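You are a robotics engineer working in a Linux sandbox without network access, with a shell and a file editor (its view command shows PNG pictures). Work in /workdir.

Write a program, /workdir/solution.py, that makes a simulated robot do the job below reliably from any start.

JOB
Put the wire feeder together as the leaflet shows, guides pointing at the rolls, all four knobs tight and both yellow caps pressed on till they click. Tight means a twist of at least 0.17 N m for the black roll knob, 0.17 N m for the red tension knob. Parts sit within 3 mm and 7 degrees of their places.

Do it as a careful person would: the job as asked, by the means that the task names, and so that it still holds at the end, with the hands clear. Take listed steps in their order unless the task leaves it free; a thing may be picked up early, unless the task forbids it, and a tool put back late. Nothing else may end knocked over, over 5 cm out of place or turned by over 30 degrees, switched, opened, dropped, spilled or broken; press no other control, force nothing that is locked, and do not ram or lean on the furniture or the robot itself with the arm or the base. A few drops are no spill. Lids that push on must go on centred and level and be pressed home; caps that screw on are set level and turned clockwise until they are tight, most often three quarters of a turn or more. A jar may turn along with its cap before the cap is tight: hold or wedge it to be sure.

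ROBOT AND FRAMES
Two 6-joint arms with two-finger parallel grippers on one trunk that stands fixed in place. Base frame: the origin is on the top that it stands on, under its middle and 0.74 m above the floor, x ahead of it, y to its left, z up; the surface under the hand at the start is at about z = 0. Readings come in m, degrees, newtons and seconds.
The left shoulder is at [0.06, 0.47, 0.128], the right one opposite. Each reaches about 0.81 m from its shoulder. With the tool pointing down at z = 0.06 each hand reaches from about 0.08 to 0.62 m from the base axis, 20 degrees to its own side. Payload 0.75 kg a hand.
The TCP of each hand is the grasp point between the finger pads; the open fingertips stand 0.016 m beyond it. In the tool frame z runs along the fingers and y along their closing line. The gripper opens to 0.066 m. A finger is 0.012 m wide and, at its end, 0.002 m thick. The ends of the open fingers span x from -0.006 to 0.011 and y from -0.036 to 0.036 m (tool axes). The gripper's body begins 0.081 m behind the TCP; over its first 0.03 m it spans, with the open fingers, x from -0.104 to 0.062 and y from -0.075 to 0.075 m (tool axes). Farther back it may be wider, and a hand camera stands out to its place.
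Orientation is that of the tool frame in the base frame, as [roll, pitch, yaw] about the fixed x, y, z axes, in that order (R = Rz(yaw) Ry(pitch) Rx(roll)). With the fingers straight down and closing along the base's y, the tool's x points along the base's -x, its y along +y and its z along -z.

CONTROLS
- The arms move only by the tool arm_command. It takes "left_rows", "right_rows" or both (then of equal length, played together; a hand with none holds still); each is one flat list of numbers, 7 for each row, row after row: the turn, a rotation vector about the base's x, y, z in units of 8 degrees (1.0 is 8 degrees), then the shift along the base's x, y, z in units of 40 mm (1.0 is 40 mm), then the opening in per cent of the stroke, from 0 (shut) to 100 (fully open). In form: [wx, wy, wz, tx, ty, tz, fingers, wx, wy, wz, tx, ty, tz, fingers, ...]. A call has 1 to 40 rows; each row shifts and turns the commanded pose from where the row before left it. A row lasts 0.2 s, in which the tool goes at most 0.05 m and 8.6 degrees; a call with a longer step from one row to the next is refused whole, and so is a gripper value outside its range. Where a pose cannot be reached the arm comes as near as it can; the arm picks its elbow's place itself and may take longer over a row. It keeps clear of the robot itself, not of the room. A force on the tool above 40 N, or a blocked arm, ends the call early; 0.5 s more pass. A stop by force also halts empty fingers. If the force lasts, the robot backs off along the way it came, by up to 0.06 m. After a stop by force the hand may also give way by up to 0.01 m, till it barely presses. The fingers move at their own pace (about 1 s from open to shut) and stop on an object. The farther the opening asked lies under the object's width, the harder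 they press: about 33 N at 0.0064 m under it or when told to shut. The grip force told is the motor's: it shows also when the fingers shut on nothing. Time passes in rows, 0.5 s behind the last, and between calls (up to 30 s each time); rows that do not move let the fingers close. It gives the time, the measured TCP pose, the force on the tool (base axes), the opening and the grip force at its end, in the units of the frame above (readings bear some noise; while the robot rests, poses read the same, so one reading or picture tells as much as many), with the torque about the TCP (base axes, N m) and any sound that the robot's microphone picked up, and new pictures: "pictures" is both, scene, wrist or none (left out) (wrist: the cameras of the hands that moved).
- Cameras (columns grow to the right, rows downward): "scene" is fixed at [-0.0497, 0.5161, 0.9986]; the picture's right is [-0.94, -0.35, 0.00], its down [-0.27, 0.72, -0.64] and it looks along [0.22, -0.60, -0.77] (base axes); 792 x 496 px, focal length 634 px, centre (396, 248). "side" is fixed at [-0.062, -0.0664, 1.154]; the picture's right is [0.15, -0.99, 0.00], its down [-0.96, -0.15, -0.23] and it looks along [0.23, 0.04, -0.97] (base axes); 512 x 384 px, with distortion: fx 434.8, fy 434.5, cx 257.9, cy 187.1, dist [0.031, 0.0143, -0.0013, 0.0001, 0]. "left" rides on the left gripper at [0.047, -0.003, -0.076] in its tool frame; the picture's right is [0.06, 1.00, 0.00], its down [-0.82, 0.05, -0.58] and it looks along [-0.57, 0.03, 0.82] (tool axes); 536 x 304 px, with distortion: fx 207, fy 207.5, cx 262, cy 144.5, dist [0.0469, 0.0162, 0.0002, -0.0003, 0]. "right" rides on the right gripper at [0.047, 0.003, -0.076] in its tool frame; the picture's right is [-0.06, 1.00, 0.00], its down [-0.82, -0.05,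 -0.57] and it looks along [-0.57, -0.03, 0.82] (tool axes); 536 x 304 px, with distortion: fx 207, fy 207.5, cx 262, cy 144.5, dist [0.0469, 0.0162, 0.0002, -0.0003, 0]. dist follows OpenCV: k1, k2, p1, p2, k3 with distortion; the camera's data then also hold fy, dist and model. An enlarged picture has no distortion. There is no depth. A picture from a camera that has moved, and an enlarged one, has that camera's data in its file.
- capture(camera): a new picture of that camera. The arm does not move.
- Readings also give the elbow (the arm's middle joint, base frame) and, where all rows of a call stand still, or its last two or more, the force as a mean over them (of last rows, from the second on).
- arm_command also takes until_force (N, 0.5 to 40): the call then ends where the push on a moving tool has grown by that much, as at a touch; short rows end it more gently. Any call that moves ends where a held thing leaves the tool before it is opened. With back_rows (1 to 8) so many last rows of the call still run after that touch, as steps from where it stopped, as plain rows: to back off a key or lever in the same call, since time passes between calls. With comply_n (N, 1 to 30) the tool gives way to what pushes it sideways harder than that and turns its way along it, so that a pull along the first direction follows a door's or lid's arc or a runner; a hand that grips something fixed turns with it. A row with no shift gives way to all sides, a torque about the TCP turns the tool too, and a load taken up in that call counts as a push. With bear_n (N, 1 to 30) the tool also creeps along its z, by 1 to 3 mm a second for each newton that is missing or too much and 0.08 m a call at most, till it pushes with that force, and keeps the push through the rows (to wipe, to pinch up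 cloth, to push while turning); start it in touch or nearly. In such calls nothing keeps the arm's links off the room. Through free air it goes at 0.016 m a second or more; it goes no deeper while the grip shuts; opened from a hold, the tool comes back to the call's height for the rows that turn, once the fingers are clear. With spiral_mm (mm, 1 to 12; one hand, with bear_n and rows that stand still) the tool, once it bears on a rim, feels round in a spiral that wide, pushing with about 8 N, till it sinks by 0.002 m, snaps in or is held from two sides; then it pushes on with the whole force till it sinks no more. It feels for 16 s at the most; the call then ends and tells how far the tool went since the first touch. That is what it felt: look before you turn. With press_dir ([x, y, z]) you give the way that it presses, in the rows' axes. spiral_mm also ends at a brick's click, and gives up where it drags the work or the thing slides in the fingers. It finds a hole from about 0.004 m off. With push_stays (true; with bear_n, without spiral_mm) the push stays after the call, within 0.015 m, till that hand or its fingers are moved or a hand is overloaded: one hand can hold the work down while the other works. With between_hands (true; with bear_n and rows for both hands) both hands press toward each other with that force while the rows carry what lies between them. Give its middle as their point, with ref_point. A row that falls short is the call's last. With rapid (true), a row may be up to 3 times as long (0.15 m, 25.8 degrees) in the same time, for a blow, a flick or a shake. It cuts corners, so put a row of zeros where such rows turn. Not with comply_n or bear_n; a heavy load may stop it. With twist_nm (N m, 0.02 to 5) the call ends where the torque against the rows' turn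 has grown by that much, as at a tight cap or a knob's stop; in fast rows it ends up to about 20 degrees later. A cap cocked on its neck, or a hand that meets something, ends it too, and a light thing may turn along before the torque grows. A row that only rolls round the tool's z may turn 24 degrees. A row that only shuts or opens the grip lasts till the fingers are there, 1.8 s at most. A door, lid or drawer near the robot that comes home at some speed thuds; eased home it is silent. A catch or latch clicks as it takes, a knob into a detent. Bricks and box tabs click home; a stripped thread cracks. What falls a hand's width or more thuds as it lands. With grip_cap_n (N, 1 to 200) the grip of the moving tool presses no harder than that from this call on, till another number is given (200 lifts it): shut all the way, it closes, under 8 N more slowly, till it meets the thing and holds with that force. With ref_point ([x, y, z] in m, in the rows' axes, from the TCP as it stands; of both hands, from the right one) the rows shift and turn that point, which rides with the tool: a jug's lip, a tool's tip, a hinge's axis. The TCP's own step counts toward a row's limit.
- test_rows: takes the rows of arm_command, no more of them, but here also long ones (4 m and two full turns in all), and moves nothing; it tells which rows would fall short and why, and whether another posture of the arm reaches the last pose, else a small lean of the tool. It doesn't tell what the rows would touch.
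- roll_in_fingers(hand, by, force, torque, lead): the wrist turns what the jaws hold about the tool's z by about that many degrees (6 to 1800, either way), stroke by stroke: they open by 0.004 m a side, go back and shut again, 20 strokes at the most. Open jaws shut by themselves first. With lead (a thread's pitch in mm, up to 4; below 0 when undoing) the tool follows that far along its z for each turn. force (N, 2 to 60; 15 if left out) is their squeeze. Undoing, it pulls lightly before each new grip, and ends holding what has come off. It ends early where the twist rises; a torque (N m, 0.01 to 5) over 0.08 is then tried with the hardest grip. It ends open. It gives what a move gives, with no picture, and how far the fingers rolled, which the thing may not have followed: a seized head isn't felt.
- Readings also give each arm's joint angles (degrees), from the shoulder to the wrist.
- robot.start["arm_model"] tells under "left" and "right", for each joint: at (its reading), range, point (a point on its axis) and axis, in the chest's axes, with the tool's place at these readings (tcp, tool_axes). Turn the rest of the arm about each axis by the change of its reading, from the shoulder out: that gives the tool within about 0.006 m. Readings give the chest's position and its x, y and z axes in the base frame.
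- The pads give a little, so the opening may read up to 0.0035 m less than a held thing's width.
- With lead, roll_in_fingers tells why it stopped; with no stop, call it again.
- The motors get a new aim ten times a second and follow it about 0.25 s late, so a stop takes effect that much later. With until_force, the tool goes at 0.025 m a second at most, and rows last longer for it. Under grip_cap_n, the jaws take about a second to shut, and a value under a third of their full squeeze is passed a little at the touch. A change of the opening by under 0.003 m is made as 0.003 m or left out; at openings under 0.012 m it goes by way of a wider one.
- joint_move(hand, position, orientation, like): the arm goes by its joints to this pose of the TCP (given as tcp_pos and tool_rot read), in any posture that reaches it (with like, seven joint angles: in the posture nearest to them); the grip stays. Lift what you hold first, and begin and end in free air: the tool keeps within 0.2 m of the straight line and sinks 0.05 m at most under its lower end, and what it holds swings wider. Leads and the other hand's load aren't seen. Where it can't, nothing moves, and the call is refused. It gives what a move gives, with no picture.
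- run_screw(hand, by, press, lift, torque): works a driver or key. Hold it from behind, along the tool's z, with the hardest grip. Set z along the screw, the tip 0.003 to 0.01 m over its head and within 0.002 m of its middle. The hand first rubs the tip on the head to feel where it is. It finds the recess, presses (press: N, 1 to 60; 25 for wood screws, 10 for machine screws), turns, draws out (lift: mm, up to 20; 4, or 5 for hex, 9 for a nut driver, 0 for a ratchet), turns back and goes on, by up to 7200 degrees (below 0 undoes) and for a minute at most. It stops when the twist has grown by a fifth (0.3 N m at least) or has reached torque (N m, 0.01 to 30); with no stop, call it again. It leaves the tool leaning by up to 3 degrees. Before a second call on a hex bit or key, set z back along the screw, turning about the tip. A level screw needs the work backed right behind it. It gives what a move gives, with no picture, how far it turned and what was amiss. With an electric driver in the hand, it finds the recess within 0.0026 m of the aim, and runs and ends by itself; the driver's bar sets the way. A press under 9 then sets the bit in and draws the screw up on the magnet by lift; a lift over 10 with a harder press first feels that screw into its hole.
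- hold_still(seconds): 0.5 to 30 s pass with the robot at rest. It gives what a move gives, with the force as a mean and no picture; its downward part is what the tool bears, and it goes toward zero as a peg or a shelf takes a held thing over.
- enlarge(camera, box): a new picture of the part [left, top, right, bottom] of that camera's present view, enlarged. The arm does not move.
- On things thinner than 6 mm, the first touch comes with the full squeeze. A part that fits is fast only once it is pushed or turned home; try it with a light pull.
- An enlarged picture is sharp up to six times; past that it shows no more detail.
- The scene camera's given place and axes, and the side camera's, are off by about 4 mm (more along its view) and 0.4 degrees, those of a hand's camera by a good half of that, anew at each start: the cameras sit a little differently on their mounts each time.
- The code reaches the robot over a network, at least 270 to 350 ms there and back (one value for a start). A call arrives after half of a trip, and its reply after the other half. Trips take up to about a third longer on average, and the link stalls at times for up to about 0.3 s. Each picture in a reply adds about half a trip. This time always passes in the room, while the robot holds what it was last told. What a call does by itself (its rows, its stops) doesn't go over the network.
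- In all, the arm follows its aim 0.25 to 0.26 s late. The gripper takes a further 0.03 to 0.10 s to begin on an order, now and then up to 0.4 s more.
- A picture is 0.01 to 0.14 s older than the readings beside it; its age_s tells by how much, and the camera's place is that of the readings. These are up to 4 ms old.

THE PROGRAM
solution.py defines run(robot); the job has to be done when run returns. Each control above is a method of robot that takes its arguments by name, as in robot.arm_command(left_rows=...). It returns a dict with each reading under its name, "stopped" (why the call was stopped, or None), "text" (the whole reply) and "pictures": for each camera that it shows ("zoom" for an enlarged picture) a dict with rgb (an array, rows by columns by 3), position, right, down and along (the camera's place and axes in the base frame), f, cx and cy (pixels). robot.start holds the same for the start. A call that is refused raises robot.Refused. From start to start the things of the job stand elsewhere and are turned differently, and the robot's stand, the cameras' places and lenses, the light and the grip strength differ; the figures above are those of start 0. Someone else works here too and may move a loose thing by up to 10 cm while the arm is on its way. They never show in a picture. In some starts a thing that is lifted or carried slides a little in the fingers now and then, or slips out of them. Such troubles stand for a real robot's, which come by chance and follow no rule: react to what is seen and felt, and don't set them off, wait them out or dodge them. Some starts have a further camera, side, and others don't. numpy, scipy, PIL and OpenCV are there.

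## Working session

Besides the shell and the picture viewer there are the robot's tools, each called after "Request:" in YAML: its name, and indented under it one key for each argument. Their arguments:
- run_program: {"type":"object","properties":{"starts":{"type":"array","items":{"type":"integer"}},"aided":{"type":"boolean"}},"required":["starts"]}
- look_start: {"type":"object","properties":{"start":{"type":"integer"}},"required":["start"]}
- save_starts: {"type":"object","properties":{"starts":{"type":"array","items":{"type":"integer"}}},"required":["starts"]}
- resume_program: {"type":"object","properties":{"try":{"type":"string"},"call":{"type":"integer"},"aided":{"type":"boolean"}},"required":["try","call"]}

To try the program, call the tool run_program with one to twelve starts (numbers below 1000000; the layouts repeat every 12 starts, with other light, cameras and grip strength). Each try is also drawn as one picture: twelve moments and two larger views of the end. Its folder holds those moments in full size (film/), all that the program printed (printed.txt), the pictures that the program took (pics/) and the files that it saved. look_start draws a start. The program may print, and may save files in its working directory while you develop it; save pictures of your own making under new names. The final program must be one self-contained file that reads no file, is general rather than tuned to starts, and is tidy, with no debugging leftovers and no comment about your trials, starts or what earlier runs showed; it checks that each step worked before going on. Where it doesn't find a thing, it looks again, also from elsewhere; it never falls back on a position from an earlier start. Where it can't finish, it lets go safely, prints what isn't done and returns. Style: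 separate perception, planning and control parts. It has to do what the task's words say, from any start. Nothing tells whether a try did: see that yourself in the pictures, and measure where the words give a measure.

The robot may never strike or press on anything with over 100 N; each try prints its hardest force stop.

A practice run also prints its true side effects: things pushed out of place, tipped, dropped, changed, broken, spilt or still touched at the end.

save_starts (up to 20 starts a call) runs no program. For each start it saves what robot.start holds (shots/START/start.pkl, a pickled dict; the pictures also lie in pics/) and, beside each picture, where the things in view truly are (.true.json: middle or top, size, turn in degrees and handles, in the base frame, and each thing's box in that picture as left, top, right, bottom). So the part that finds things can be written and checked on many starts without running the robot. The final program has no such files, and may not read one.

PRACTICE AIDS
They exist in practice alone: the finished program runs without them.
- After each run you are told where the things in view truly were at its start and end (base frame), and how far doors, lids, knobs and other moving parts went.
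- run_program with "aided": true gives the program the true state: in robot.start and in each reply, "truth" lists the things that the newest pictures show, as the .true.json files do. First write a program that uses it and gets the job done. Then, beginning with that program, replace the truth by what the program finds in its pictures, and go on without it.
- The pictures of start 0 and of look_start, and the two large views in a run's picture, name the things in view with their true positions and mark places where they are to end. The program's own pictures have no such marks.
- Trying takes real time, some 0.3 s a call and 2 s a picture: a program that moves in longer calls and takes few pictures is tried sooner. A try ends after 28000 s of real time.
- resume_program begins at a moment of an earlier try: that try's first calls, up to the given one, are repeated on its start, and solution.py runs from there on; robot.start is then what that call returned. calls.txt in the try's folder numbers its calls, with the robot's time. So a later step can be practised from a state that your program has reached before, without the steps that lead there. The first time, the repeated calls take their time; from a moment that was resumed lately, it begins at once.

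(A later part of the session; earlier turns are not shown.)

```bash
cd /workdir; cat src/00_head* src/10_* src/20_* src/25_*
```

```text
"""Assembles the wire feeder."""

import itertools
from dataclasses import dataclass
from functools import cached_property

import cv2
import numpy as np
from scipy.spatial import cKDTree
from scipy.spatial.transform import Rotation
np.set_printoptions(precision=1, suppress=True, linewidth=200)  #D
# =============================================================================
# Geometry
# =============================================================================

MM = 0.001
DEG = np.pi / 180
X, Y, Z = np.eye(3)


def turn(vector):
    """Rotation matrix of a rotation vector."""
    return cv2.Rodrigues(np.asarray(vector, float))[0]


def turn_vector(matrix):
    return Rotation.from_matrix(matrix).as_rotvec()


def frame(position=(0, 0, 0), rotation=None):
    pose = np.eye(4)
    pose[:3, 3] = position
    if rotation is not None:
        pose[:3, :3] = rotation
    return pose


def upright(position, yaw=0.0):
    return frame(position, turn(Z * yaw))


def inverse(pose):
    return frame(-pose[:3, :3].T @ pose[:3, 3], pose[:3, :3].T)


def carry(pose, points):
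    """Points of a frame, given in that frame's parent."""
    return np.asarray(points) @ pose[:3, :3].T + pose[:3, 3]


def shifted(pose, shift):
    return frame(pose[:3, 3] + shift, pose[:3, :3])


def nudged(pose, step):
    """The pose turned about its own origin by step[:3] and shifted by step[3:], in its parent's axes."""
    return frame(pose[:3, 3] + step[3:], turn(step[:3]) @ pose[:3, :3])


def step_between(start, end):
    """The step for which nudged(start, step) is end."""
    return np.r_[turn_vector(end[:3, :3] @ start[:3, :3].T), end[:3, 3] - start[:3, 3]]


def heading(vector):
    return np.arctan2(vector[1], vector[0])


def wrapped(angle, period=2 * np.pi):
    return (angle + period / 2) % period - period / 2


def unit(vectors):
    return vectors / np.maximum(np.linalg.norm(vectors, axis=-1, keepdims=True), 1e-12)


def tilt_of(pose):
    return np.arccos(np.clip(pose[2, 2], -1, 1))


def turn_onto(start, end):
    """The smallest rotation that takes one direction to another."""
    return turn(unit(np.cross(start, end)) * np.arccos(np.clip(start @ end, -1, 1)))


def turned_about(pose, point, rotation):
    return frame(point + rotation @ (pose[:3, 3] - point), rotation @ pose[:3, :3])


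def line_samples(start, end, spacing):
    """Points along a straight edge, and its direction at each."""
    count = max(2, int(round(np.linalg.norm(end - start) / spacing)))
    along = (np.arange(count)[:, None] + 0.5) / count
    return start + along * (end - start), np.tile(unit(end - start), (count, 1))


class Solid:
    """A rigid shape built from boxes and turned pieces; the building methods take millimetres.

    It keeps its edges as sample points (with direction and the normals of the two faces that
    meet there) and its volume as convex pieces (sets of planes), which hide edges behind them.
    """

    SIDES = 12

    def __init__(self, spacing=2.0):
        self.spacing = spacing * MM
        self.creases = np.zeros((0, 4, 3))
        self.cones = []
        self.planes = np.zeros((0, self.SIDES + 2, 4))
        self.corners = []
        self.balls = np.zeros((0, 4))

    def _add_creases(self, points, directions, normals_a, normals_b):
        rows = np.stack(np.broadcast_arrays(points, directions, normals_a, normals_b), axis=1)
        self.creases = np.concatenate([self.creases, rows])

    def _add_piece(self, normals, corners):
        planes = np.c_[normals, (normals @ corners.T).max(axis=1)]
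        self.planes = np.concatenate([self.planes, np.resize(planes, (1,) + self.planes.shape[1:])])
        self.corners.append(corners)
        middle = corners.mean(axis=0)
        self.balls = np.vstack([self.balls, np.r_[middle, np.linalg.norm(corners - middle, axis=1).max()]])

    def block(self, corners, edges=True):
        """A piece with six flat faces; its corners come in the order of a box's (x slowest, z fastest)."""
        grid = np.reshape(corners, (2, 2, 2, 3)) * MM
        normals = np.zeros((3, 2, 3))
        for axis, side in itertools.product(range(3), range(2)):
            face = grid.take(side, axis)
            normal = unit(np.cross(face[1, 1] - face[0, 0], face[1, 0] - face[0, 1]))
            normals[axis, side] = normal * np.sign(normal @ (face[0, 0] - grid.mean(axis=(0, 1, 2))))
        self._add_piece(normals.reshape(6, 3), grid.reshape(8, 3))
        for (i, j), side_i, side_j in itertools.product(((1, 0), (2, 0), (2, 1)), range(2), range(2)) if edges else ():
            start, end = grid.take(side_i, i).take(side_j, j)
            self._add_creases(*line_samples(start, end, self.spacing), normals[i, side_i], normals[j, side_j])
        return self

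    def box(self, low, high, edges=True):
        return self.block(list(itertools.product(*zip(low, high))), edges)

    def turned(self, origin, axis, profile, edges=True, soft=()):
        """A body of revolution; the profile lists (height, radius), soft the rims that show no edge."""
        origin, profile = np.array(origin) * MM, np.array(profile) * MM
        across = unit(np.cross(axis, Y if abs(axis[1]) < 0.9 else X))

        def spokes(count):
            angles = (np.arange(count)[:, None] + 0.5) * 2 * np.pi / count
            return np.cos(angles) * across + np.sin(angles) * np.cross(axis, across)

        slopes = [np.array([-1.0, 0.0])]
        for (h0, r0), (h1, r1) in zip(profile, profile[1:]):
            slopes.append(unit(np.array([r0 - r1, h1 - h0])))
            if h1 > h0:
                ring = spokes(self.SIDES)
                corners = np.r_[origin + h0 * axis + r0 * ring, origin + h1 * axis + r1 * ring]
                self._add_piece(np.r_[slopes[-1][0] * axis + slopes[-1][1] * ring, [axis, -axis]], corners)
                self.planes[-1, :self.SIDES, 3] -= 0.035 * max(r0, r1) * slopes[-1][1]
                if edges and h1 - h0 > 2 * MM:
                    self.cones.append((origin + h0 * axis, origin + h1 * axis, r0, r1))
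        slopes.append(np.array([1.0, 0.0]))
        for i, (height, radius) in enumerate(profile if edges else ()):
            if i not in soft:
                ring = spokes(max(8, int(2 * np.pi * radius / self.spacing)))
                normals = [s[0] * axis + s[1] * ring for s in slopes[i:i + 2]]
                self._add_creases(origin + height * axis + radius * ring, np.cross(axis, ring), *normals)
        return self

    def round_mark(self, middle, radius, normal=Z):
        """The rim of a round hole or patch in a level face."""
        count = max(10, int(2 * np.pi * radius * MM / self.spacing))
        angles = np.arange(count)[:, None] * 2 * np.pi / count
        ring = np.cos(angles) * X + np.sin(angles) * Y
        self._add_creases((middle + radius * ring) * MM, np.cross(Z, ring), normal, normal)
        return self

    def line_mark(self, start, end, normal):
        """A straight edge that shows from the side to which the normal points."""
        self._add_creases(*line_samples(np.array(start) * MM, np.array(end) * MM, self.spacing), normal, normal)
        return self

    def square_mark(self, middle, length, width, normal=Z):
        """The rim of a rectangular hole in a level face."""
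        corners = middle + np.array([(1, 1, 0), (-1, 1, 0), (-1, -1, 0), (1, -1, 0)]) * (length / 2, width / 2, 0)
        for start, end in zip(corners, np.roll(corners, 1, axis=0)):
            self.line_mark(start, end, normal)
        return self

    def edges_from(self, eye):
        """Points and directions of the edges that face an eye, and which of them are outlines."""
        points, directions, normals_a, normals_b = self.creases.transpose(1, 0, 2)
        sight = unit(eye - points)
        facing_a, facing_b = (sight * normals_a).sum(axis=1), (sight * normals_b).sum(axis=1)
        least = np.minimum(facing_a, facing_b)
        keep = (np.maximum(facing_a, facing_b) > 0.05) & ((least < 0) | (least > 0.12))
        found = [(points[keep], directions[keep], least[keep] < 0)]
        for foot, head, r0, r1 in self.cones:
            length = np.linalg.norm(head - foot)
            axis = (head - foot) / length
            height = (eye - foot) @ axis
            aside = eye - foot - height * axis
            cosine = (r0 + (r1 - r0) * height / length) / max(np.linalg.norm(aside), 1e-9)
            if abs(cosine) < 0.97:
                toward = unit(aside)
                sideways = np.sqrt(1 - cosine ** 2) * np.cross(axis, toward)
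                for spoke in (cosine * toward + sideways, cosine * toward - sideways):
                    limb = line_samples(foot + r0 * spoke, head + r1 * spoke, self.spacing)
                    found.append((*limb, np.ones(len(limb[0]), bool)))
        points, directions, outline = (np.concatenate(column) for column in zip(*found))
        seen = ~self.hides(eye, points, -0.15 * MM)
        return points[seen], directions[seen], outline[seen]

    def hides(self, eye, points, margin):
        """Which points lie, seen from the eye, in or behind this solid grown by a margin."""
        rays = points - eye
        to_balls = self.balls[:, :3] - eye
        miss = (to_balls ** 2).sum(axis=1) - (unit(rays) @ to_balls.T) ** 2
        ray, piece = np.nonzero(miss < (self.balls[:, 3] + 2 * abs(margin)) ** 2)
        room = (self.planes[..., 3] + margin - self.planes[..., :3] @ eye)[piece]
        rate = np.einsum('nkj,nj->nk', self.planes[piece, :, :3], rays[ray])
        rate[np.abs(rate) < 1e-12] = 1e-12
        enter = np.where(rate < 0, room / rate, 0.0).max(axis=1, initial=0.0)
        leave = np.where(rate > 0, room / rate, 1.0).min(axis=1, initial=1.0)
        hidden = np.zeros(len(points), bool)
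        hidden[ray[enter < leave]] = True
        return hidden

    def clearance(self, points):
        """About how far each point lies outside the solid (below zero: inside)."""
        beyond = points @ self.planes[..., :3].reshape(-1, 3).T - self.planes[..., 3].ravel()
        return beyond.reshape(len(points), len(self.planes), -1).max(axis=2).min(axis=1)

    @cached_property
    def points(self):
        return np.concatenate(self.corners)

    @cached_property
    def middle(self):
        return (self.points.min(axis=0) + self.points.max(axis=0)) / 2

    @cached_property
    def radius(self):
        return np.linalg.norm(self.points - self.middle, axis=1).max()
# =============================================================================
# The feeder and its parts (millimetres)
# =============================================================================
# The plate's frame lies on its top face, in the middle pocket: x runs along the wire (blue to
# brass), y toward the motor. A part's frame lies under its middle; a guide points along its x.

PLATE_HEIGHT = 35 * MM
POCKETS = [(-94, 0), (0, 0), (94, 0)]
SHAFTS = [(-45, -20), (45, -20)]
PINS = [(-19, 46.1), (19, 46.1)]
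STUDS = [(-71, 46.1), (71, 46.1)]


def plate_shape():
    shape = Solid(3.0).box((-118, -55, -8), (118, 70, 0)).box((-115.5, -52.5, -35), (115.5, 67.5, -8))
    shape.box((-26, 70, -35), (26, 122, 17), edges=False).turned((0, 96, -8), X, [(26, 25), (110, 25)], edges=False)
    shape.box((-141, -5, -35), (141, 20, -28), edges=False)
    shape.spacing = 2 * MM
    for x, y in POCKETS:
        shape.square_mark((x, y, 0), 23, 15)
    for x, y in SHAFTS:
        shape.turned((x, y, 0), Z, [(0, 14.9), (5.6, 14.9)]).turned((x, y, 0), Z, [(19.2, 2.8), (30.2, 2.8)])
        shape.box((x - 5.7, y - 5.7, 5.6), (x + 5.7, y + 5.7, 19.2))
    for x, y in PINS:
        shape.turned((x, y, 0), Z, [(0, 3.9), (25.9, 3.9)])
    for x, y in STUDS:
        shape.turned((x, y, 0), Z, [(0, 3.7), (32.7, 3.7)])
    return shape


def guide_shape(tail):
    shape = Solid(1.2).box((-10.9, -6.9, 0), (10.9, 6.9, 29.9)).turned((0, 0, 21), X, NOSE, soft=(1,))
    return shape.turned((0, 0, 21), -X, tail, soft=range(1, len(tail) - 1))


def roll_shape():
    shape = Solid(1.5).turned((0, 0, 0), Z, [(0.3, 19.9), (13.3, 19.9), (14, 19.4)], soft=(1,))
    shape.spacing = 0.8 * MM
    return shape.square_mark((0, 0, 14), 12.5, 12.5).square_mark((0, 0, 0.3), 12.5, 12.5, -Z)


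def lever_shape():
    shape = Solid(2.0).box((-37, -12, 0), (37, 12, 18)).box((-11, -45, 0), (11, -12, 3), edges=False)
    shape.turned((0, -28, 0), Z, [(4.5, 15), (17, 15), (18, 14.3)], soft=(1,)).round_mark((0, -28, 18), 11)
    shape.turned((0, -28, 0), Z, [(18, 5.5), (23, 4)], edges=False)
    shape.spacing = 1 * MM
    for x in (-26, 26):
        shape.round_mark((x, 0, 18), 4.65).round_mark((x, 0, 0), 4.65, -Z)
    return shape


def knob_shape(radius, height, chamfer):
    return Solid(1.2).turned((0, 0, 0), Z, [(0, radius), (height - chamfer, radius), (height, radius - chamfer)])


def grip(point, width, degrees=90):
    """A pinch: where the pads' middle lies on the part, their closing line, and the width between them."""
    return np.array(point) * MM, turn(Z * degrees * DEG) @ X, width * MM


@dataclass(eq=False)
class Kind:
    """A sort of part. `period` is the turn after which it looks the same (0: it is round)."""
    name: str
    colour: str
    shape: Solid
    period: float
    grips: list

    @cached_property
    def spins(self):
        """The turns about its own axis that leave it as it is."""
        return [upright((0, 0, 0), angle) for angle in np.arange(0, 359 * DEG, self.period or 15 * DEG)]


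@dataclass(eq=False)
class Step:
    """One part to fit. All heights count up from its seat: it first meets the plate at `entry`
    (with the point `leading` of its underside) and slides down freely as far as `rest`."""
    kind: Kind
    place: tuple
    yaw: float
    entry: float
    rest: float = 0.0
    fastening: str = ''
    leading: tuple = (0, 0)

    @property
    def seat(self):
        return upright(np.array(self.place) * MM, self.yaw)

    def __str__(self):
        return f'{self.kind.name} ({("inlet side", "middle", "outlet side")[int(np.sign(self.place[0])) + 1]})'


NOSE = [(10.9, 4.95), (17.2, 4.95), (28.1, 1.7)]
PLATE = plate_shape()
PLATE_TOP = np.array([(-118, -55, 35), (118, -55, 35), (118, 70, 35), (-118, 70, 35)]) * MM

BLUE_GUIDE = Kind('blue guide', 'blue', guide_shape([(10.9, 4), (20.2, 6.9)]), 360 * DEG, [grip((0, 0, 20), 14)])
WHITE_GUIDE = Kind('white guide', 'white', guide_shape(NOSE), 180 * DEG, [grip((0, 0, 20), 14)])
BRASS_GUIDE = Kind('brass guide', 'yellow', guide_shape([(10.9, 5.5), (23, 5.5)]), 360 * DEG, [grip((0, 0, 20), 14)])
ROLL = Kind('drive roll', 'steel', roll_shape(), 90 * DEG, [grip((0, 0, 10), 40, degrees) for degrees in (90, 70, 110)])
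ROLL_KNOB = Kind('black roll knob', 'black', knob_shape(12.7, 18, 1.6), 0, [grip((0, 0, 11.5), 25)])
LEVER = Kind('pressure arm', 'steel', lever_shape(), 360 * DEG, [grip((x, 0, 10.5), 24) for x in (-28, 28)])
CAP = Kind('yellow cap', 'yellow', knob_shape(8, 16, 1.3), 0, [grip((0, 0, 11.5), 16)])
TENSION_KNOB = Kind('red tension knob', 'red', knob_shape(12.7, 32, 1.6), 0, [grip((0, 0, 18), 25)])

LEAFLET_STEPS = [
    Step(BLUE_GUIDE, (*POCKETS[0], -8), 0, 8 * MM),
    Step(WHITE_GUIDE, (*POCKETS[1], -8), 0, 8 * MM),
    Step(BRASS_GUIDE, (*POCKETS[2], -8), np.pi, 8 * MM),
    *(Step(ROLL, (*shaft, 6), 0, 13.5 * MM) for shaft in SHAFTS),
    *(Step(ROLL_KNOB, (*shaft, 20), 0, 10.5 * MM, 6 * MM, 'thread') for shaft in SHAFTS),
    *(Step(LEVER, (45 * side, 46.1, 0), 0, 33 * MM, leading=(26 * side, 0)) for side in (-1, 1)),
    *(Step(CAP, (*pin, 18), 0, 8 * MM, 3 * MM, 'snap') for pin in PINS),
    *(Step(TENSION_KNOB, (*stud, 18), 0, 15 * MM, 8 * MM, 'thread') for stud in STUDS),
]

LEAFLET_FACE = np.array([(-209, 0, 2), (209, 0, 2), (209, 151, 263), (-209, 151, 263)]) * MM
LEAFLET = Solid().block([(x, y, z) for x in (-211, 211) for y, z in ((-2, 0), (151, 265), (195, 0), (160, 265))], edges=False)
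TABLE_GRID = np.array([(x, y, 0) for x in np.arange(-0.06, 0.66, 0.015) for y in np.arange(-0.58, 0.30, 0.015)])
# =============================================================================
# The robot's own shapes (millimetres; the hand in its tool frame)
# =============================================================================

PAD_MIDDLE = np.array([2.6, 0, 0]) * MM
PINCH = np.array([1.5, 0, 8]) * MM
FINGERS_DOWN = frame(rotation=turn(X * np.pi))
FULL_OPENING = 66 * MM
ARM_BASE = (Solid().turned((0, 0, 0), Z, [(0, 108), (10, 108)], edges=False)
            .turned((0, 0, 0), Z, [(10, 62), (80, 62), (160, 48)], edges=False)
            .box((-200, -55, 0), (0, 55, 60), edges=False))
TRUNK = (Solid().turned((0, 0, 0), Z, [(0, 47), (40, 47), (95, 32)], edges=False)
         .turned((0, 0, 60), unit(np.array([-0.3, 0, 1])), [(0, 22), (600, 22)], edges=False))


def finger_shapes(opening):
    """The two fingers; their edges are the lines that stand out in the hand camera's pictures."""
    shape = Solid(1.5)
    for side in (-1, 1):
        def place(points):
            return (np.array(points) + (0, opening / 2 / MM, 0)) * (1, side, 1) + PAD_MIDDLE / MM
        shape.block(place([(-36.0, 8.6, -70), (-4.6, 0, 16), (-36.0, 36.0, -70), (-4.6, 3.3, 16),
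                           (23.3, 8.6, -70), (4.6, 0, 16), (23.3, 36.0, -70), (4.6, 3.3, 16)]), edges=False)
        shape.block(place(list(itertools.product((-36, 25), (24, 44), (-70, -43)))), edges=False)
        for line in ([(4.97, 3.89, 14.92), (11.40, 15.12, -14.60)], [(3.8, -0.06, 16), (-3.8, -0.06, 16)],
                     [(-5.40, 0.13, 14.17), (-26.96, 6.17, -45)]):
            shape.line_mark(*place(line), X)
    return shape


def hand_points(opening):
    """Points all over the fingers and the hand, to test what they would touch."""
    finger = []
    for z in (16, 12, 7, 2, -4, -12, -22, -32):
        back = 16 - z
        finger += itertools.product(np.linspace(-5 - 0.36 * back, 5 + 0.22 * back, 3 + back // 12), (0, 3.5 + 0.38 * back), [z])
    finger += itertools.product((-36, -16, 5, 25), (6, 25, 44), (-43, -70, -111))
    finger = np.array(finger) + (PAD_MIDDLE + opening / 2 * Y) / MM
    body = [*itertools.product((-104, -75), (-25, 0, 25), (-80, -115, -150)), *itertools.product((62,), (-20, 20), (-70, -111)),
            *itertools.product((-35, 35), (-35, 35), (-150, -190, -230))]
    return np.concatenate([finger, finger * (1, -1, 1), body]) * MM
```

```bash
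cd /workdir; cat src/30_* src/35_*
```

```text
# =============================================================================
# Perception: pictures, and fitting shapes to their edges
# =============================================================================

class View:
    """One picture with its camera model. `pose` is the camera's place in the base frame."""

    def __init__(self, picture):
        self.rgb = np.ascontiguousarray(picture['rgb'], np.uint8)
        self.image = cv2.GaussianBlur(self.rgb.astype(np.float32), (0, 0), 0.6)
        self.focal = np.array([picture['f'], picture.get('fy', picture['f'])], float)
        self.centre = np.array([picture['cx'], picture['cy']], float) - 0.5
        self.distortion = np.array(picture.get('dist', np.zeros(5)), float)
        axes = np.column_stack([picture[name] for name in ('right', 'down', 'along')])
        left, _, right = np.linalg.svd(axes)
        self.pose = frame(picture['position'], left @ right)
        self.size = np.array(self.rgb.shape[1::-1])
        self.free = np.ones(self.rgb.shape[:2], bool)

    def pixels(self, points):
        """Pixel places of points given in the camera's frame."""
        depth = np.maximum(points[:, 2], 1e-3)
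        x, y = np.clip(points[:, 0] / depth, -3, 3), np.clip(points[:, 1] / depth, -3, 3)
        k1, k2, p1, p2, k3 = self.distortion
        r2 = x * x + y * y
        gain = 1 + r2 * (k1 + r2 * (k2 + r2 * k3))
        bent = np.stack([x * gain + 2 * p1 * x * y + p2 * (r2 + 2 * x * x),
                         y * gain + p1 * (r2 + 2 * y * y) + 2 * p2 * x * y], axis=1)
        return bent * self.focal + self.centre

    def pixels_of_base(self, points):
        return self.pixels(carry(inverse(self.pose), np.atleast_2d(points)))

    def rays(self, pixels):
        """The sight lines through pixels, in the camera's frame."""
        matrix = np.array([[self.focal[0], 0, self.centre[0]], [0, self.focal[1], self.centre[1]], [0, 0, 1]])
        flat = cv2.undistortPoints(np.reshape(pixels, (-1, 1, 2)).astype(float), matrix, self.distortion)[:, 0]
        return np.c_[flat, np.ones(len(flat))]

    def leave_out(self, solid, camera):
        """Marks the pixels that show a solid close by as covered; the camera's pose is given in its frame."""
        columns, rows = np.meshgrid(*(np.arange(1.5, length, 4) for length in self.size))
        covered = solid.hides(camera[:3, 3], carry(camera, self.rays(np.dstack([columns, rows]))), 1.5 * MM)
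        self.free &= cv2.resize(np.float32(covered.reshape(rows.shape)), tuple(self.size)) < 0.4

    def on_level(self, pixels, height):
        """Where the sight lines through pixels meet a level plane, in the base frame."""
        rays = self.rays(pixels) @ self.pose[:3, :3].T
        return self.pose[:3, 3] + rays * ((height - self.pose[2, 3]) / np.minimum(rays[:, 2:], -1e-3))

    def shows(self, pixels, border=2):
        """Which pixel places lie in the picture and aren't covered by the fingers."""
        inside = ((pixels >= border) & (pixels <= self.size - 1 - border)).all(axis=1)
        column, row = np.round(pixels[inside]).astype(int).T
        inside[inside] = self.free[row, column]
        return inside

    @cached_property
    def edge_maps(self):
        """How clear an edge there is at each pixel (0 to 255), for each of eight directions of its normal."""
        by_column = cv2.Sobel(self.image, cv2.CV_32F, 1, 0, scale=0.25)
        by_row = cv2.Sobel(self.image, cv2.CV_32F, 0, 1, scale=0.25)
        cc, cr, rr = ((a * b).sum(axis=2) for a, b in ((by_column, by_column), (by_column, by_row), (by_row, by_row)))
        floor = cc + rr + (6.0 + 0.1 * self.image.mean(axis=2)) ** 2
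        maps = []
        for angle in np.arange(8) * np.pi / 8:
            c, s = float(np.cos(angle)), float(np.sin(angle))
            clear = ((c * c * cc + 2 * c * s * cr + s * s * rr) / floor) ** 3 * self.free
            maps.append(np.uint8(255 * cv2.GaussianBlur(clear, (0, 0), 1.0)))
        return np.array(maps)

    def sample(self, pixels):
        pixels = pixels.astype(np.float32)
        return cv2.remap(self.image, pixels[..., 0], pixels[..., 1], cv2.INTER_LINEAR, borderMode=cv2.BORDER_REPLICATE)


@dataclass
class Fit:
    """A shape's pose in a camera's frame, with how firmly the picture fixes it."""
    pose: np.ndarray
    information: np.ndarray
    support: float
    count: int


class EdgeSet:
    """The visible edge points of a solid at a pose in a view's camera frame."""

    def __init__(self, view, solid, pose, screens=()):
        points, directions, outline = solid.edges_from(inverse(pose)[:3, 3])
        in_camera = carry(pose, points)
        seen = view.shows(view.pixels(in_camera)) & (in_camera[:, 2] > 0.02)
        for other, other_pose, margin in screens:
            back = inverse(other_pose)
            seen[seen] = ~other.hides(back[:3, 3], carry(back, in_camera[seen]), margin)
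        self.view, self.points, self.directions, self.outline = view, points[seen], directions[seen], outline[seen]

    def __len__(self):
        return len(self.points)

    def project(self, pose):
        """Pixel places of the points, and the edges' normals in the picture."""
        pixels = self.view.pixels(carry(pose, self.points))
        along = unit(self.view.pixels(carry(pose, self.points + 1e-4 * self.directions)) - pixels)
        return pixels, along[:, ::-1] * (1, -1)

    def slopes(self, pose, pixels, normals):
        """How each point moves along its normal (pixels) with a small step of the pose."""
        in_camera = carry(pose, self.points)
        by_shift = np.stack([((self.view.pixels(in_camera + 1e-5 * axis) - pixels) * normals).sum(axis=1)
                             for axis in (X, Y, Z)], axis=1) / 1e-5
        return np.c_[np.cross(in_camera - pose[:3, 3], by_shift), by_shift]

    def candidates(self, pixels, normals, reach):
        """Colour edges found along each normal: their offsets (pixels) and strengths (0 to 1)."""
        offsets = np.arange(-reach - 1.5, reach + 1.6, 0.5)
        line = pixels[:, None] + offsets[:, None] * normals[:, None]
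        aside = (normals[:, ::-1] * (1, -1))[:, None]
        colour = sum(self.view.sample(line + k * aside) for k in (-1.2, 0, 1.2)) / 3
        jump = np.linalg.norm(colour[:, 3:] - colour[:, :-3], axis=2)
        level = colour[:, 2:-3].mean(axis=2)
        before, peak, after = jump[:, :-2], jump[:, 1:-1], jump[:, 2:]
        places = offsets[2:-3] + 0.25 + 0.25 * np.clip((before - after) / np.minimum(before - 2 * peak + after, -1e-6), -1, 1)
        contrast = (peak / (4.0 + 0.07 * level)) ** 2
        return places, np.where((peak > before) & (peak >= after), contrast / (1 + contrast), 0.0) ** 2


def slide_onto_edges(view, solid, pose, reach, screens=()):
    """Tries all shifts of the solid's edges across the picture: gives the best one (pixels) and its score."""
    edges = EdgeSet(view, solid, pose, screens)
    if len(edges) < 10:
        return np.zeros(2), 0.0
    pixels, normals = edges.project(pose)
    bins = np.round(np.arctan2(normals[:, 1], normals[:, 0]) * 8 / np.pi).astype(int) % 8
    reach, stride = int(reach), 1 + len(edges) // 200
    votes = np.zeros((2 * reach + 1, 2 * reach + 1), np.int32)
    for (column, row), direction in zip(np.round(pixels[::stride]).astype(int) - reach, bins[::stride]):
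        patch = view.edge_maps[direction, max(row, 0):row + 2 * reach + 1, max(column, 0):column + 2 * reach + 1]
        top, left = max(-row, 0), max(-column, 0)
        votes[top:top + patch.shape[0], left:left + patch.shape[1]] += patch
    row, column = np.unravel_index(votes.argmax(), votes.shape)
    return np.array([column, row]) - reach, votes.max() / 255 / len(bins[::stride])


def match_edges(places, strengths, expected, spread):
    """Softly pairs edge points with the candidates near them: gives offsets to go, and weights."""
    misses = places - expected[:, None]
    odds = strengths * np.exp(-0.5 * (misses / spread) ** 2)
    total = odds.sum(axis=1) + 1e-9
    return (odds * misses).sum(axis=1) / total, total / (total + 0.15)


def refine_pose(view, solid, pose, covariance, reach=5.0, screens=(), prior=None):
    """Moves a solid (pose in the camera's frame) until its edges lie on the picture's edges.

    The covariance is that of a step (see `nudged`) away from the prior pose; reach is how
    many pixels the edges may be off at first.
    """
    prior = pose if prior is None else prior
    stiffness = np.linalg.inv(covariance)
    for reach, spreads in ((reach, np.geomspace(reach / 2, 1.0, 5)), (3.0, (1.0, 0.8, 0.7, 0.6))):
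        edges = EdgeSet(view, solid, pose, screens)
        if len(edges) < 10:
            return Fit(pose, np.zeros((6, 6)), 0.0, len(edges))
        pixels, normals = edges.project(pose)
        places, strengths = edges.candidates(pixels, normals, reach)
        slopes = edges.slopes(pose, pixels, normals)
        from_prior, step = step_between(prior, pose), np.zeros(6)
        for spread in np.repeat(spreads, 2):
            misses, weights = match_edges(places, strengths, slopes @ step, spread)
            pull = slopes.T * (weights / (1.5 * spread) ** 2)
            information = pull @ slopes
            step += np.linalg.solve(information + stiffness, pull @ misses - stiffness @ (from_prior + step))
        pose = nudged(pose, step)
    near = strengths * np.exp(-0.5 * ((places - (slopes @ step)[:, None]) / 0.8) ** 2)
    return Fit(pose, information, float(near.max(axis=1).mean()), len(edges))


def locate(view, solid, pose, covariance, screens=(), guesses=1):
    """Finds a solid near an expected pose: slides several guesses onto the edges and refines the best."""
    edges = EdgeSet(view, solid, pose, screens)
    if len(edges) < 10:
        return Fit(pose, np.zeros((6, 6)), 0.0, len(edges))
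    middle = edges.points.mean(axis=0, keepdims=True)
    pixel = view.pixels(carry(pose, middle))[0]
    moves = np.column_stack([view.pixels(carry(nudged(pose, 1e-5 * step), middle))[0] - pixel for step in np.eye(6)]) / 1e-5
    in_pixels = moves @ covariance @ moves.T + 0.25 * np.eye(2)
    step_per_pixel = covariance @ moves.T @ np.linalg.inv(in_pixels)
    reach = np.clip(3 * np.sqrt(in_pixels.diagonal().max()), 3, 70)
    steps = np.random.default_rng(0).normal(size=(guesses, 6)) @ np.linalg.cholesky(covariance).T
    steps[0] = 0
    slid = []
    for step in steps:
        step = step - step_per_pixel @ moves @ step
        shift, score = slide_onto_edges(view, solid, nudged(pose, step), reach, screens)
        slid.append((score, nudged(pose, step + step_per_pixel @ shift)))
    slid.sort(key=lambda entry: -entry[0])
    starts = [start for _, start in slid[:1 + guesses // 10]] + [pose]
    fits = [refine_pose(view, solid, start, covariance, 6.0, screens, pose) for start in starts]
    return max(fits, key=lambda fit: fit.support * min(1.0, fit.count / (0.7 * len(edges))))


def in_axes(covariance, rotation):
    """The covariance of a step, for a step whose two vectors are multiplied by the rotation."""
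    both = np.kron(np.eye(2), rotation)
    return both @ covariance @ both.T


def about_point(covariance, lever):
    """The covariance of a step, taken about a point that lies a lever away from its own."""
    move = np.eye(6)
    move[3:, :3] = np.cross(np.eye(3), lever).T
    return move @ covariance @ move.T


def scatter(degrees, millimetres):
    """A step's covariance from its standard deviations."""
    return np.diag(np.r_[np.broadcast_to(degrees, 3) * DEG, np.broadcast_to(millimetres, 3) * MM] ** 2)
# =============================================================================
# Perception: colours, the plate and the leaflets
# =============================================================================

def ramp(value, zero, one):
    return np.clip((value - zero) / (one - zero), 0, 1)


class Colours:
    """A view's colours as seen against the table's own, which takes out light and colour cast."""

    def __init__(self, view):
        self.view = view
        red, green, blue = np.log(view.image + 6).transpose(2, 0, 1)
        tones = np.stack([red - green, blue - green, green], axis=2)
        pixels = view.pixels_of_base(TABLE_GRID)
        column, row = np.round(pixels[view.shows(pixels)]).astype(int).T
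        samples = tones[row, column]
        wood = samples[(samples[:, 0] > 0.08) & (samples[:, 1] < -0.2)]
        self.table_tone = np.median(wood, axis=0) if len(wood) > 10 else np.array([0.3, -0.4, 4.6])
        self.redder, self.bluer, self.lighter = (tones - np.float32(self.table_tone)).transpose(2, 0, 1)

    def wood(self):
        return ramp(np.hypot(self.redder, self.bluer), 0.28, 0.16) * ramp(self.lighter, -1.2, -0.8)

    def teal(self):
        return ramp(self.redder, -0.4, -0.6) * ramp(self.bluer, 0.75, 0.6)

    def paper(self):
        return ramp(self.bluer, 0.12, 0.22) * ramp(self.lighter, 0.0, 0.25)


def rectangle_probes(corners):
    """Points inside and just outside a rectangle, and the weight of each (below zero outside)."""
    origin, along, across = corners[0], corners[1] - corners[0], corners[3] - corners[0]
    size = np.linalg.norm([along, across], axis=1)
    spots = np.random.default_rng(0).uniform(-20 * MM, size + 20 * MM, (900, 2))
    depth = np.minimum(spots, size - spots).min(axis=1)
    keep = (depth < 15 * MM) | (np.arange(len(spots)) % 6 == 0)
    inside = depth[keep] > 0
    return origin + spots[keep] / size @ [along, across], np.where(inside, 1 / inside.sum(), -0.7 / (~inside).sum())


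def best_placement(marks, corners, tries):
    """Where a rectangle (x, y, yaw) best covers what is marked in several views, and how well.

    marks: (view, how much each pixel has the rectangle's colour, weight). tries: places to start from.
    """
    probes, weights = rectangle_probes(corners)
    random = np.random.default_rng(0)

    def cover(places, stride):
        x, y, z = probes[::stride].T
        cos, sin = np.cos(places[:, 2:]), np.sin(places[:, 2:])
        points = np.stack(np.broadcast_arrays(places[:, :1] + cos * x - sin * y, places[:, 1:2] + sin * x + cos * y, z), axis=2)
        total = 0.0
        for view, mark, weight in marks:
            pixels = view.pixels_of_base(points.reshape(-1, 3)).reshape(len(places), -1, 2).astype(np.float32)
            seen = cv2.remap(np.float32((mark - 0.25) * view.free), pixels, None, cv2.INTER_LINEAR)
            total = total + weight * stride * seen @ weights[::stride]
        return total

    for spread, stride in ((30, 6), (20, 4), (10, 3), (5, 2), (2, 1)):
        best = tries[np.argsort(-cover(tries, stride))[:15]]
        tries = np.r_[best, np.repeat(best, 20, axis=0) + random.normal(size=(20 * len(best), 3)) * spread * MM * (1, 1, 6)]
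    scores = cover(tries, 1)
    x, y, yaw = tries[scores.argmax()]
    return upright((x, y, 0), yaw), scores.max()


def find_plate(views):
    """The plate's rough pose (it may be the wrong way round), or None."""
    tries = np.random.default_rng(0).uniform((0.0, -0.6, -np.pi), (0.65, 0.3, 0), (3000, 3))
    pose, score = best_placement([(view, Colours(view).teal(), 1.0) for view in views], PLATE_TOP, tries)
    return shifted(pose, PLATE_HEIGHT * Z) if score > 0.2 else None


def find_leaflets(views, weights):
    """The poses of the leaflets, which stand on the table facing the robot."""
    marks = [(view, Colours(view).paper(), weight) for view, weight in zip(views, weights)]
    tries = np.random.default_rng(0).uniform((0.33, -0.55, -125 * DEG), (0.65, 0.5, -55 * DEG), (2000, 3))
    found = []
    while len(found) < 2:
        pose, score = best_placement(marks, LEAFLET_FACE, tries)
        print('   leaflet', carry(pose, (0, .0955, 0)) / MM, heading(pose[:3, 0]) / DEG, score)  #D
        if score < 0.1:
            break
        found.append(pose)
        tries = tries[np.linalg.norm(tries[:, :2] - pose[:2, 3], axis=1) > 0.42]
    return found
```

```bash
cd /workdir; cat src/40_* src/45_* src/50_*
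```

```text
# =============================================================================
# Perception: where the hand truly is
# =============================================================================

class Calibration:
    """Learns from pictures of the plate and the fingers how an arm differs from its readings.

    A Kalman filter over the joints' offsets, their sag, the camera's mount, the plate's place
    and a small rest error of the tool that holds only near the posture where it was seen.
    """

    OFFSETS, SAG, MOUNT, PLATE, REST = slice(0, 6), slice(6, 8), slice(8, 14), slice(14, 20), slice(20, 26)
    SPREAD = np.r_[np.array([0.7, 0.7, 0.7, 2.5, 2.5, 2.5]) * DEG, [0.15 * DEG] * 2,
                   [0.3 * DEG] * 3, [2.5 * MM] * 3,
                   [0.02 * DEG] * 2, 1.5 * DEG, [10 * MM] * 2, 0.3 * MM,
                   [0.12 * DEG] * 3, [0.4 * MM] * 3]

    def __init__(self, chain, mount, plate):
        self.chain, self.stated_mount, self.first_plate = chain, mount, plate
        self.state = np.zeros(len(self.SPREAD))
        self.covariance = np.diag(self.SPREAD ** 2)
        self.last_angles = chain.rest

    def _nearness(self, angles):
        return np.exp(-np.linalg.norm((angles - self.last_angles) * (2, 2, 2, 2, 2, 1)))

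    def tool(self, angles, state=None):
        """The tool's true pose at these readings of the joints."""
        state = self.state if state is None else state
        pose, points, _ = self.chain.place(angles)
        true = angles + state[self.OFFSETS]
        true[1:3] += state[self.SAG] * np.linalg.norm(pose[:2, 3] - points[1:3, :2], axis=1) / 0.3
        return nudged(self.chain.pose(true), self._nearness(angles) * state[self.REST])

    def mount(self, state=None):
        return nudged(self.stated_mount, (self.state if state is None else state)[self.MOUNT])

    def plate(self, state=None):
        return nudged(self.first_plate, (self.state if state is None else state)[self.PLATE])

    def angles_for(self, pose, guess):
        """The readings at which the tool truly has this pose, or None where there are none near the guess."""
        angles, miss = self.chain.solve(pose, guess)
        for _ in range(3):
            if miss > 0.02:
                return None
            angles, miss = self.chain.solve(pose @ inverse(self.tool(angles)) @ self.chain.pose(angles), angles)
        return angles if miss < 1e-4 else None

    def _observe(self, view, solid, seen_at, screens, least_support):
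        """Fits a solid whose pose in the camera's frame is seen_at(state), and learns from the fit."""
        expected = seen_at(self.state)
        slopes = np.column_stack([step_between(expected, seen_at(self.state + 1e-5 * change))
                                  for change in np.eye(len(self.state))]) / 1e-5
        noise = scatter(0.03, 0.1)
        doubt = slopes @ self.covariance @ slopes.T + noise
        guesses = 40 if doubt[:3, :3].trace() > (1.5 * DEG) ** 2 else 1
        fit = locate(view, solid, expected, 2 * doubt, screens, guesses)
        if fit.support < least_support or fit.count < 40:
            print('   no fit', round(fit.support, 2), fit.count)  #D
            return False
        information = 0.3 * fit.information
        weight = np.linalg.solve(np.eye(6) + information @ doubt, information)
        miss = step_between(expected, fit.pose)
        print('   fit', round(fit.support, 2), fit.count, 'chi2', round(miss @ weight @ miss, 1), miss[:3] / DEG, miss[3:] / MM)  #D
        if miss @ weight @ miss > 60:
            return False
        gain = self.covariance @ slopes.T @ weight
        self.state = self.state + gain @ miss
        self.covariance = self.covariance - gain @ slopes @ self.covariance
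        return True

    def see_fingers(self, view, opening):
        return self._observe(view, finger_shapes(opening), lambda state: inverse(self.mount(state)), (), 0.6)

    def see_plate(self, view, angles, screens):
        keep = np.ones(len(self.state))
        keep[self.REST] = self._nearness(angles)
        self.state, self.last_angles = self.state * keep, angles
        self.covariance = self.covariance * np.outer(keep, keep) + np.diag((1 - keep ** 2) * self.SPREAD ** 2)

        def seen_at(state):
            return inverse(self.tool(angles, state) @ self.mount(state)) @ self.plate(state)
        return self._observe(view, PLATE, seen_at, screens, 0.52)
# =============================================================================
# Perception: what stands on the bench
# =============================================================================

@dataclass(eq=False)
class Part:
    """A part and its pose: in the base frame, or in the tool's while it is held."""
    kind: Kind
    pose: np.ndarray
    seen_from: float = np.inf

    @property
    def middle(self):
        return carry(self.pose, self.kind.shape.middle)


class Bench:
    """What is known of the things on the table; it learns from each picture of the hand camera."""

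    def __init__(self, calibration):
        self.calibration = calibration
        self.leaflets = []
        self.loose = []
        self.fitted = []
        self.times_seen = np.zeros(len(TABLE_GRID))
        self.times_bare = np.zeros(len(TABLE_GRID))

    def seat(self, step):
        return self.calibration.plate() @ step.seat

    def solids(self, but=None):
        """Everything that is in the way of the hand or of the view, as (shape, pose)."""
        fixed = [(PLATE, self.calibration.plate()), (TRUNK, frame()), (ARM_BASE, frame(self.calibration.chain.shoulder * (1, 1, 0)))]
        return (fixed + [(LEAFLET, pose) for pose in self.leaflets]
                + [(step.kind.shape, self.seat(step)) for step in self.fitted if step is not but]
                + [(part.kind.shape, part.pose) for part in self.loose if part is not but])

    def screens(self, view, but=None, margin=1.5 * MM):
        return [(shape, inverse(view.pose) @ pose, margin) for shape, pose in self.solids(but)]

    def missing(self):
        """The kinds of which fewer parts are known than the job still needs."""
        kinds = [step.kind for step in LEAFLET_STEPS if step not in self.fitted]
        return [kind for kind in dict.fromkeys(kinds) if kinds.count(kind) > sum(part.kind is kind for part in self.loose)]

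    def take_in(self, picture, angles, opening, held=None):
        """Turns a picture of the hand camera into a view with its true pose, learning from the plate in it."""
        calibration, view = self.calibration, View(picture)
        view.leave_out(finger_shapes(opening), calibration.mount())
        view.pose = calibration.tool(angles) @ calibration.mount()
        screens = self.screens(view)[1:]
        if held:
            screens.append((held.kind.shape, inverse(calibration.mount()) @ held.pose, 4 * MM))
        view.shows_plate = calibration.see_plate(view, angles, screens)
        view.pose = calibration.tool(angles) @ calibration.mount()
        return view

    def see_held(self, picture, opening, held):
        """Measures how a part sits in the fingers."""
        mount, view = self.calibration.mount(), View(picture)
        doubt = about_point(scatter((1, 4, 2), (2, 0.5, 2)), held.pose[:3, 3] - PINCH)
        fit = locate(view, held.kind.shape, inverse(mount) @ held.pose, in_axes(doubt, mount[:3, :3].T),
                     [(finger_shapes(opening), inverse(mount), 0.3 * MM)], guesses=10)
        moved = step_between(held.pose, mount @ fit.pose)  #D
        print('   held', round(fit.support, 2), fit.count, moved[:3] / DEG, moved[3:] / MM)  #D
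        held.pose = mount @ fit.pose

    def see_seated(self, view, step):
        """How a part that should be on its seat lies, in the seat's frame; None if it isn't seen there."""
        doubt = in_axes(scatter((2, 2, 3 if step.kind.period else 0.01), (0.7, 0.7, 3)), view.pose[:3, :3].T)
        fit = locate(view, step.kind.shape, inverse(view.pose) @ self.seat(step), doubt, self.screens(view, step, 0))
        found = inverse(self.seat(step)) @ view.pose @ fit.pose
        print('   seated', round(fit.support, 2), fit.count, turn_vector(found[:3, :3]) / DEG, found[:3, 3] / MM)  #D
        return found if fit.support > 0.25 else None

    def table_in(self, view):
        """How well a view shows each point of the table's grid (0 to 1)."""
        grid = carry(inverse(view.pose), TABLE_GRID + 5 * MM * Z)
        shown = view.shows(view.pixels(grid), 12)
        for shape, pose in self.solids():
            back = inverse(pose)
            shown[shown] = ~shape.hides(carry(back, view.pose[:3, 3]), carry(back @ view.pose, grid[shown]), 3 * MM)
        return shown * ramp(np.linalg.norm(grid, axis=1), 0.5, 0.3)

    def open_table(self):
        """Which points of the table's grid lie clear of everything known."""
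        return np.min([shape.clearance(carry(inverse(pose), TABLE_GRID + 5 * MM * Z)) for shape, pose in self.solids()], axis=0) > 0

    def bare_table(self):
        """Which points of the table's grid lie well inside what was seen to be bare table."""
        doubtful = TABLE_GRID[self.times_bare <= 0.6 * self.times_seen + 0.1]
        inside = (np.abs(TABLE_GRID - TABLE_GRID.mean(axis=0)) < np.ptp(TABLE_GRID, axis=0) / 2 - 0.04)[:, :2].all(axis=1)
        return inside & (cKDTree(doubtful).query(TABLE_GRID)[0] > 0.032)

    def scan(self, view):
        """Brings the list of loose parts up to date with what a view shows."""
        colours, shown = Colours(view), self.table_in(view)
        pixels = view.pixels_of_base(TABLE_GRID).astype(np.float32)[None]
        self.times_seen += shown
        self.times_bare += shown * cv2.remap(colours.wood(), pixels, None, cv2.INTER_LINEAR)[0]
        self.scan_parts(view, colours)
# =============================================================================
# Planning: the arm's joints
# =============================================================================

class Chain:
    """The six turning joints of an arm, from the robot's own model. Angles are in radians."""

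    USED = [0, 1, 3, 4, 5, 6]

    def __init__(self, start, side='right'):
        model = start['arm_model'][side]
        chest = frame(start['chest position'], np.transpose(start['chest axes']))
        self.rest = np.array(model['at'])[self.USED] * DEG
        self.limits = np.array(model['range'])[self.USED] * DEG
        self.points = carry(chest, np.array(model['point'])[self.USED])
        self.axes = unit(np.array(model['axis'])[self.USED] @ chest[:3, :3].T)
        self.tool = chest @ frame(model['tcp'], Rotation.from_matrix(np.transpose(model['tool_axes'])).as_matrix())
        self.shoulder = self.points[1]
        upper, fore, hand = np.diff([*self.points[[1, 2, 4]], self.tool[:3, 3]], axis=0)
        self.upper_arm, self.forearm, self.hand = np.linalg.norm([upper, fore, hand], axis=1)
        self.crank = np.arctan2(np.cross(Z, upper) @ self.axes[1], upper[2]) - self.rest[1]

    def wrist(self, pose):
        """Where the wrist is, seen from the shoulder, when the tool has this pose."""
        return pose[:3, 3] - self.hand * pose[:3, 2] - self.shoulder

    def elbow_up(self, pose):
        """About the angles that give a pose within reach, with the elbow up."""
        wrist = self.wrist(pose)
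        reach, upper, fore = np.linalg.norm(wrist), self.upper_arm, self.forearm
        slope = np.arccos(wrist[2] / reach)
        shoulder = slope - np.arccos((reach ** 2 + upper ** 2 - fore ** 2) / (2 * reach * upper)) - self.crank
        forearm = slope + np.arccos((reach ** 2 + fore ** 2 - upper ** 2) / (2 * reach * fore))
        from_forearm = (turn(Z * heading(wrist)) @ turn(Y * forearm)).T @ pose[:3, :3]
        return np.array([heading(wrist), shoulder, forearm - shoulder, heading(from_forearm[:, 2]),
                         tilt_of(from_forearm), heading(from_forearm[2] * (-1, 1, 1))])

    def place(self, angles):
        """The tool's pose at these angles, and a point and the direction of each joint's axis."""
        moved, points, axes = np.eye(4), [], []
        for point, axis, angle in zip(self.points, self.axes, angles - self.rest):
            points.append(carry(moved, point))
            axes.append(moved[:3, :3] @ axis)
            rotation = turn(axis * angle)
            moved = moved @ frame(point - rotation @ point, rotation)
        return moved @ self.tool, np.array(points), np.array(axes)

    def pose(self, angles):
        return self.place(angles)[0]

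    def slopes(self, angles):
        """The tool's pose, and its step for a small turn of each joint."""
        pose, points, axes = self.place(angles)
        return pose, np.c_[axes, np.cross(axes, pose[:3, 3] - points)].T

    def solve(self, pose, guess):
        """The angles near a guess that give a pose, and by how much (m or rad) they miss it."""
        angles = np.array(guess, float)
        for _ in range(30):
            reached, slopes = self.slopes(angles)
            miss = step_between(reached, pose)
            if np.abs(miss).max() < 1e-5:
                break
            change = np.linalg.solve(slopes.T @ slopes + 1e-5 * np.eye(6), slopes.T @ miss)
            angles += change * min(1.0, 0.5 / np.abs(change).max())
        return angles, np.abs(miss).max()
```

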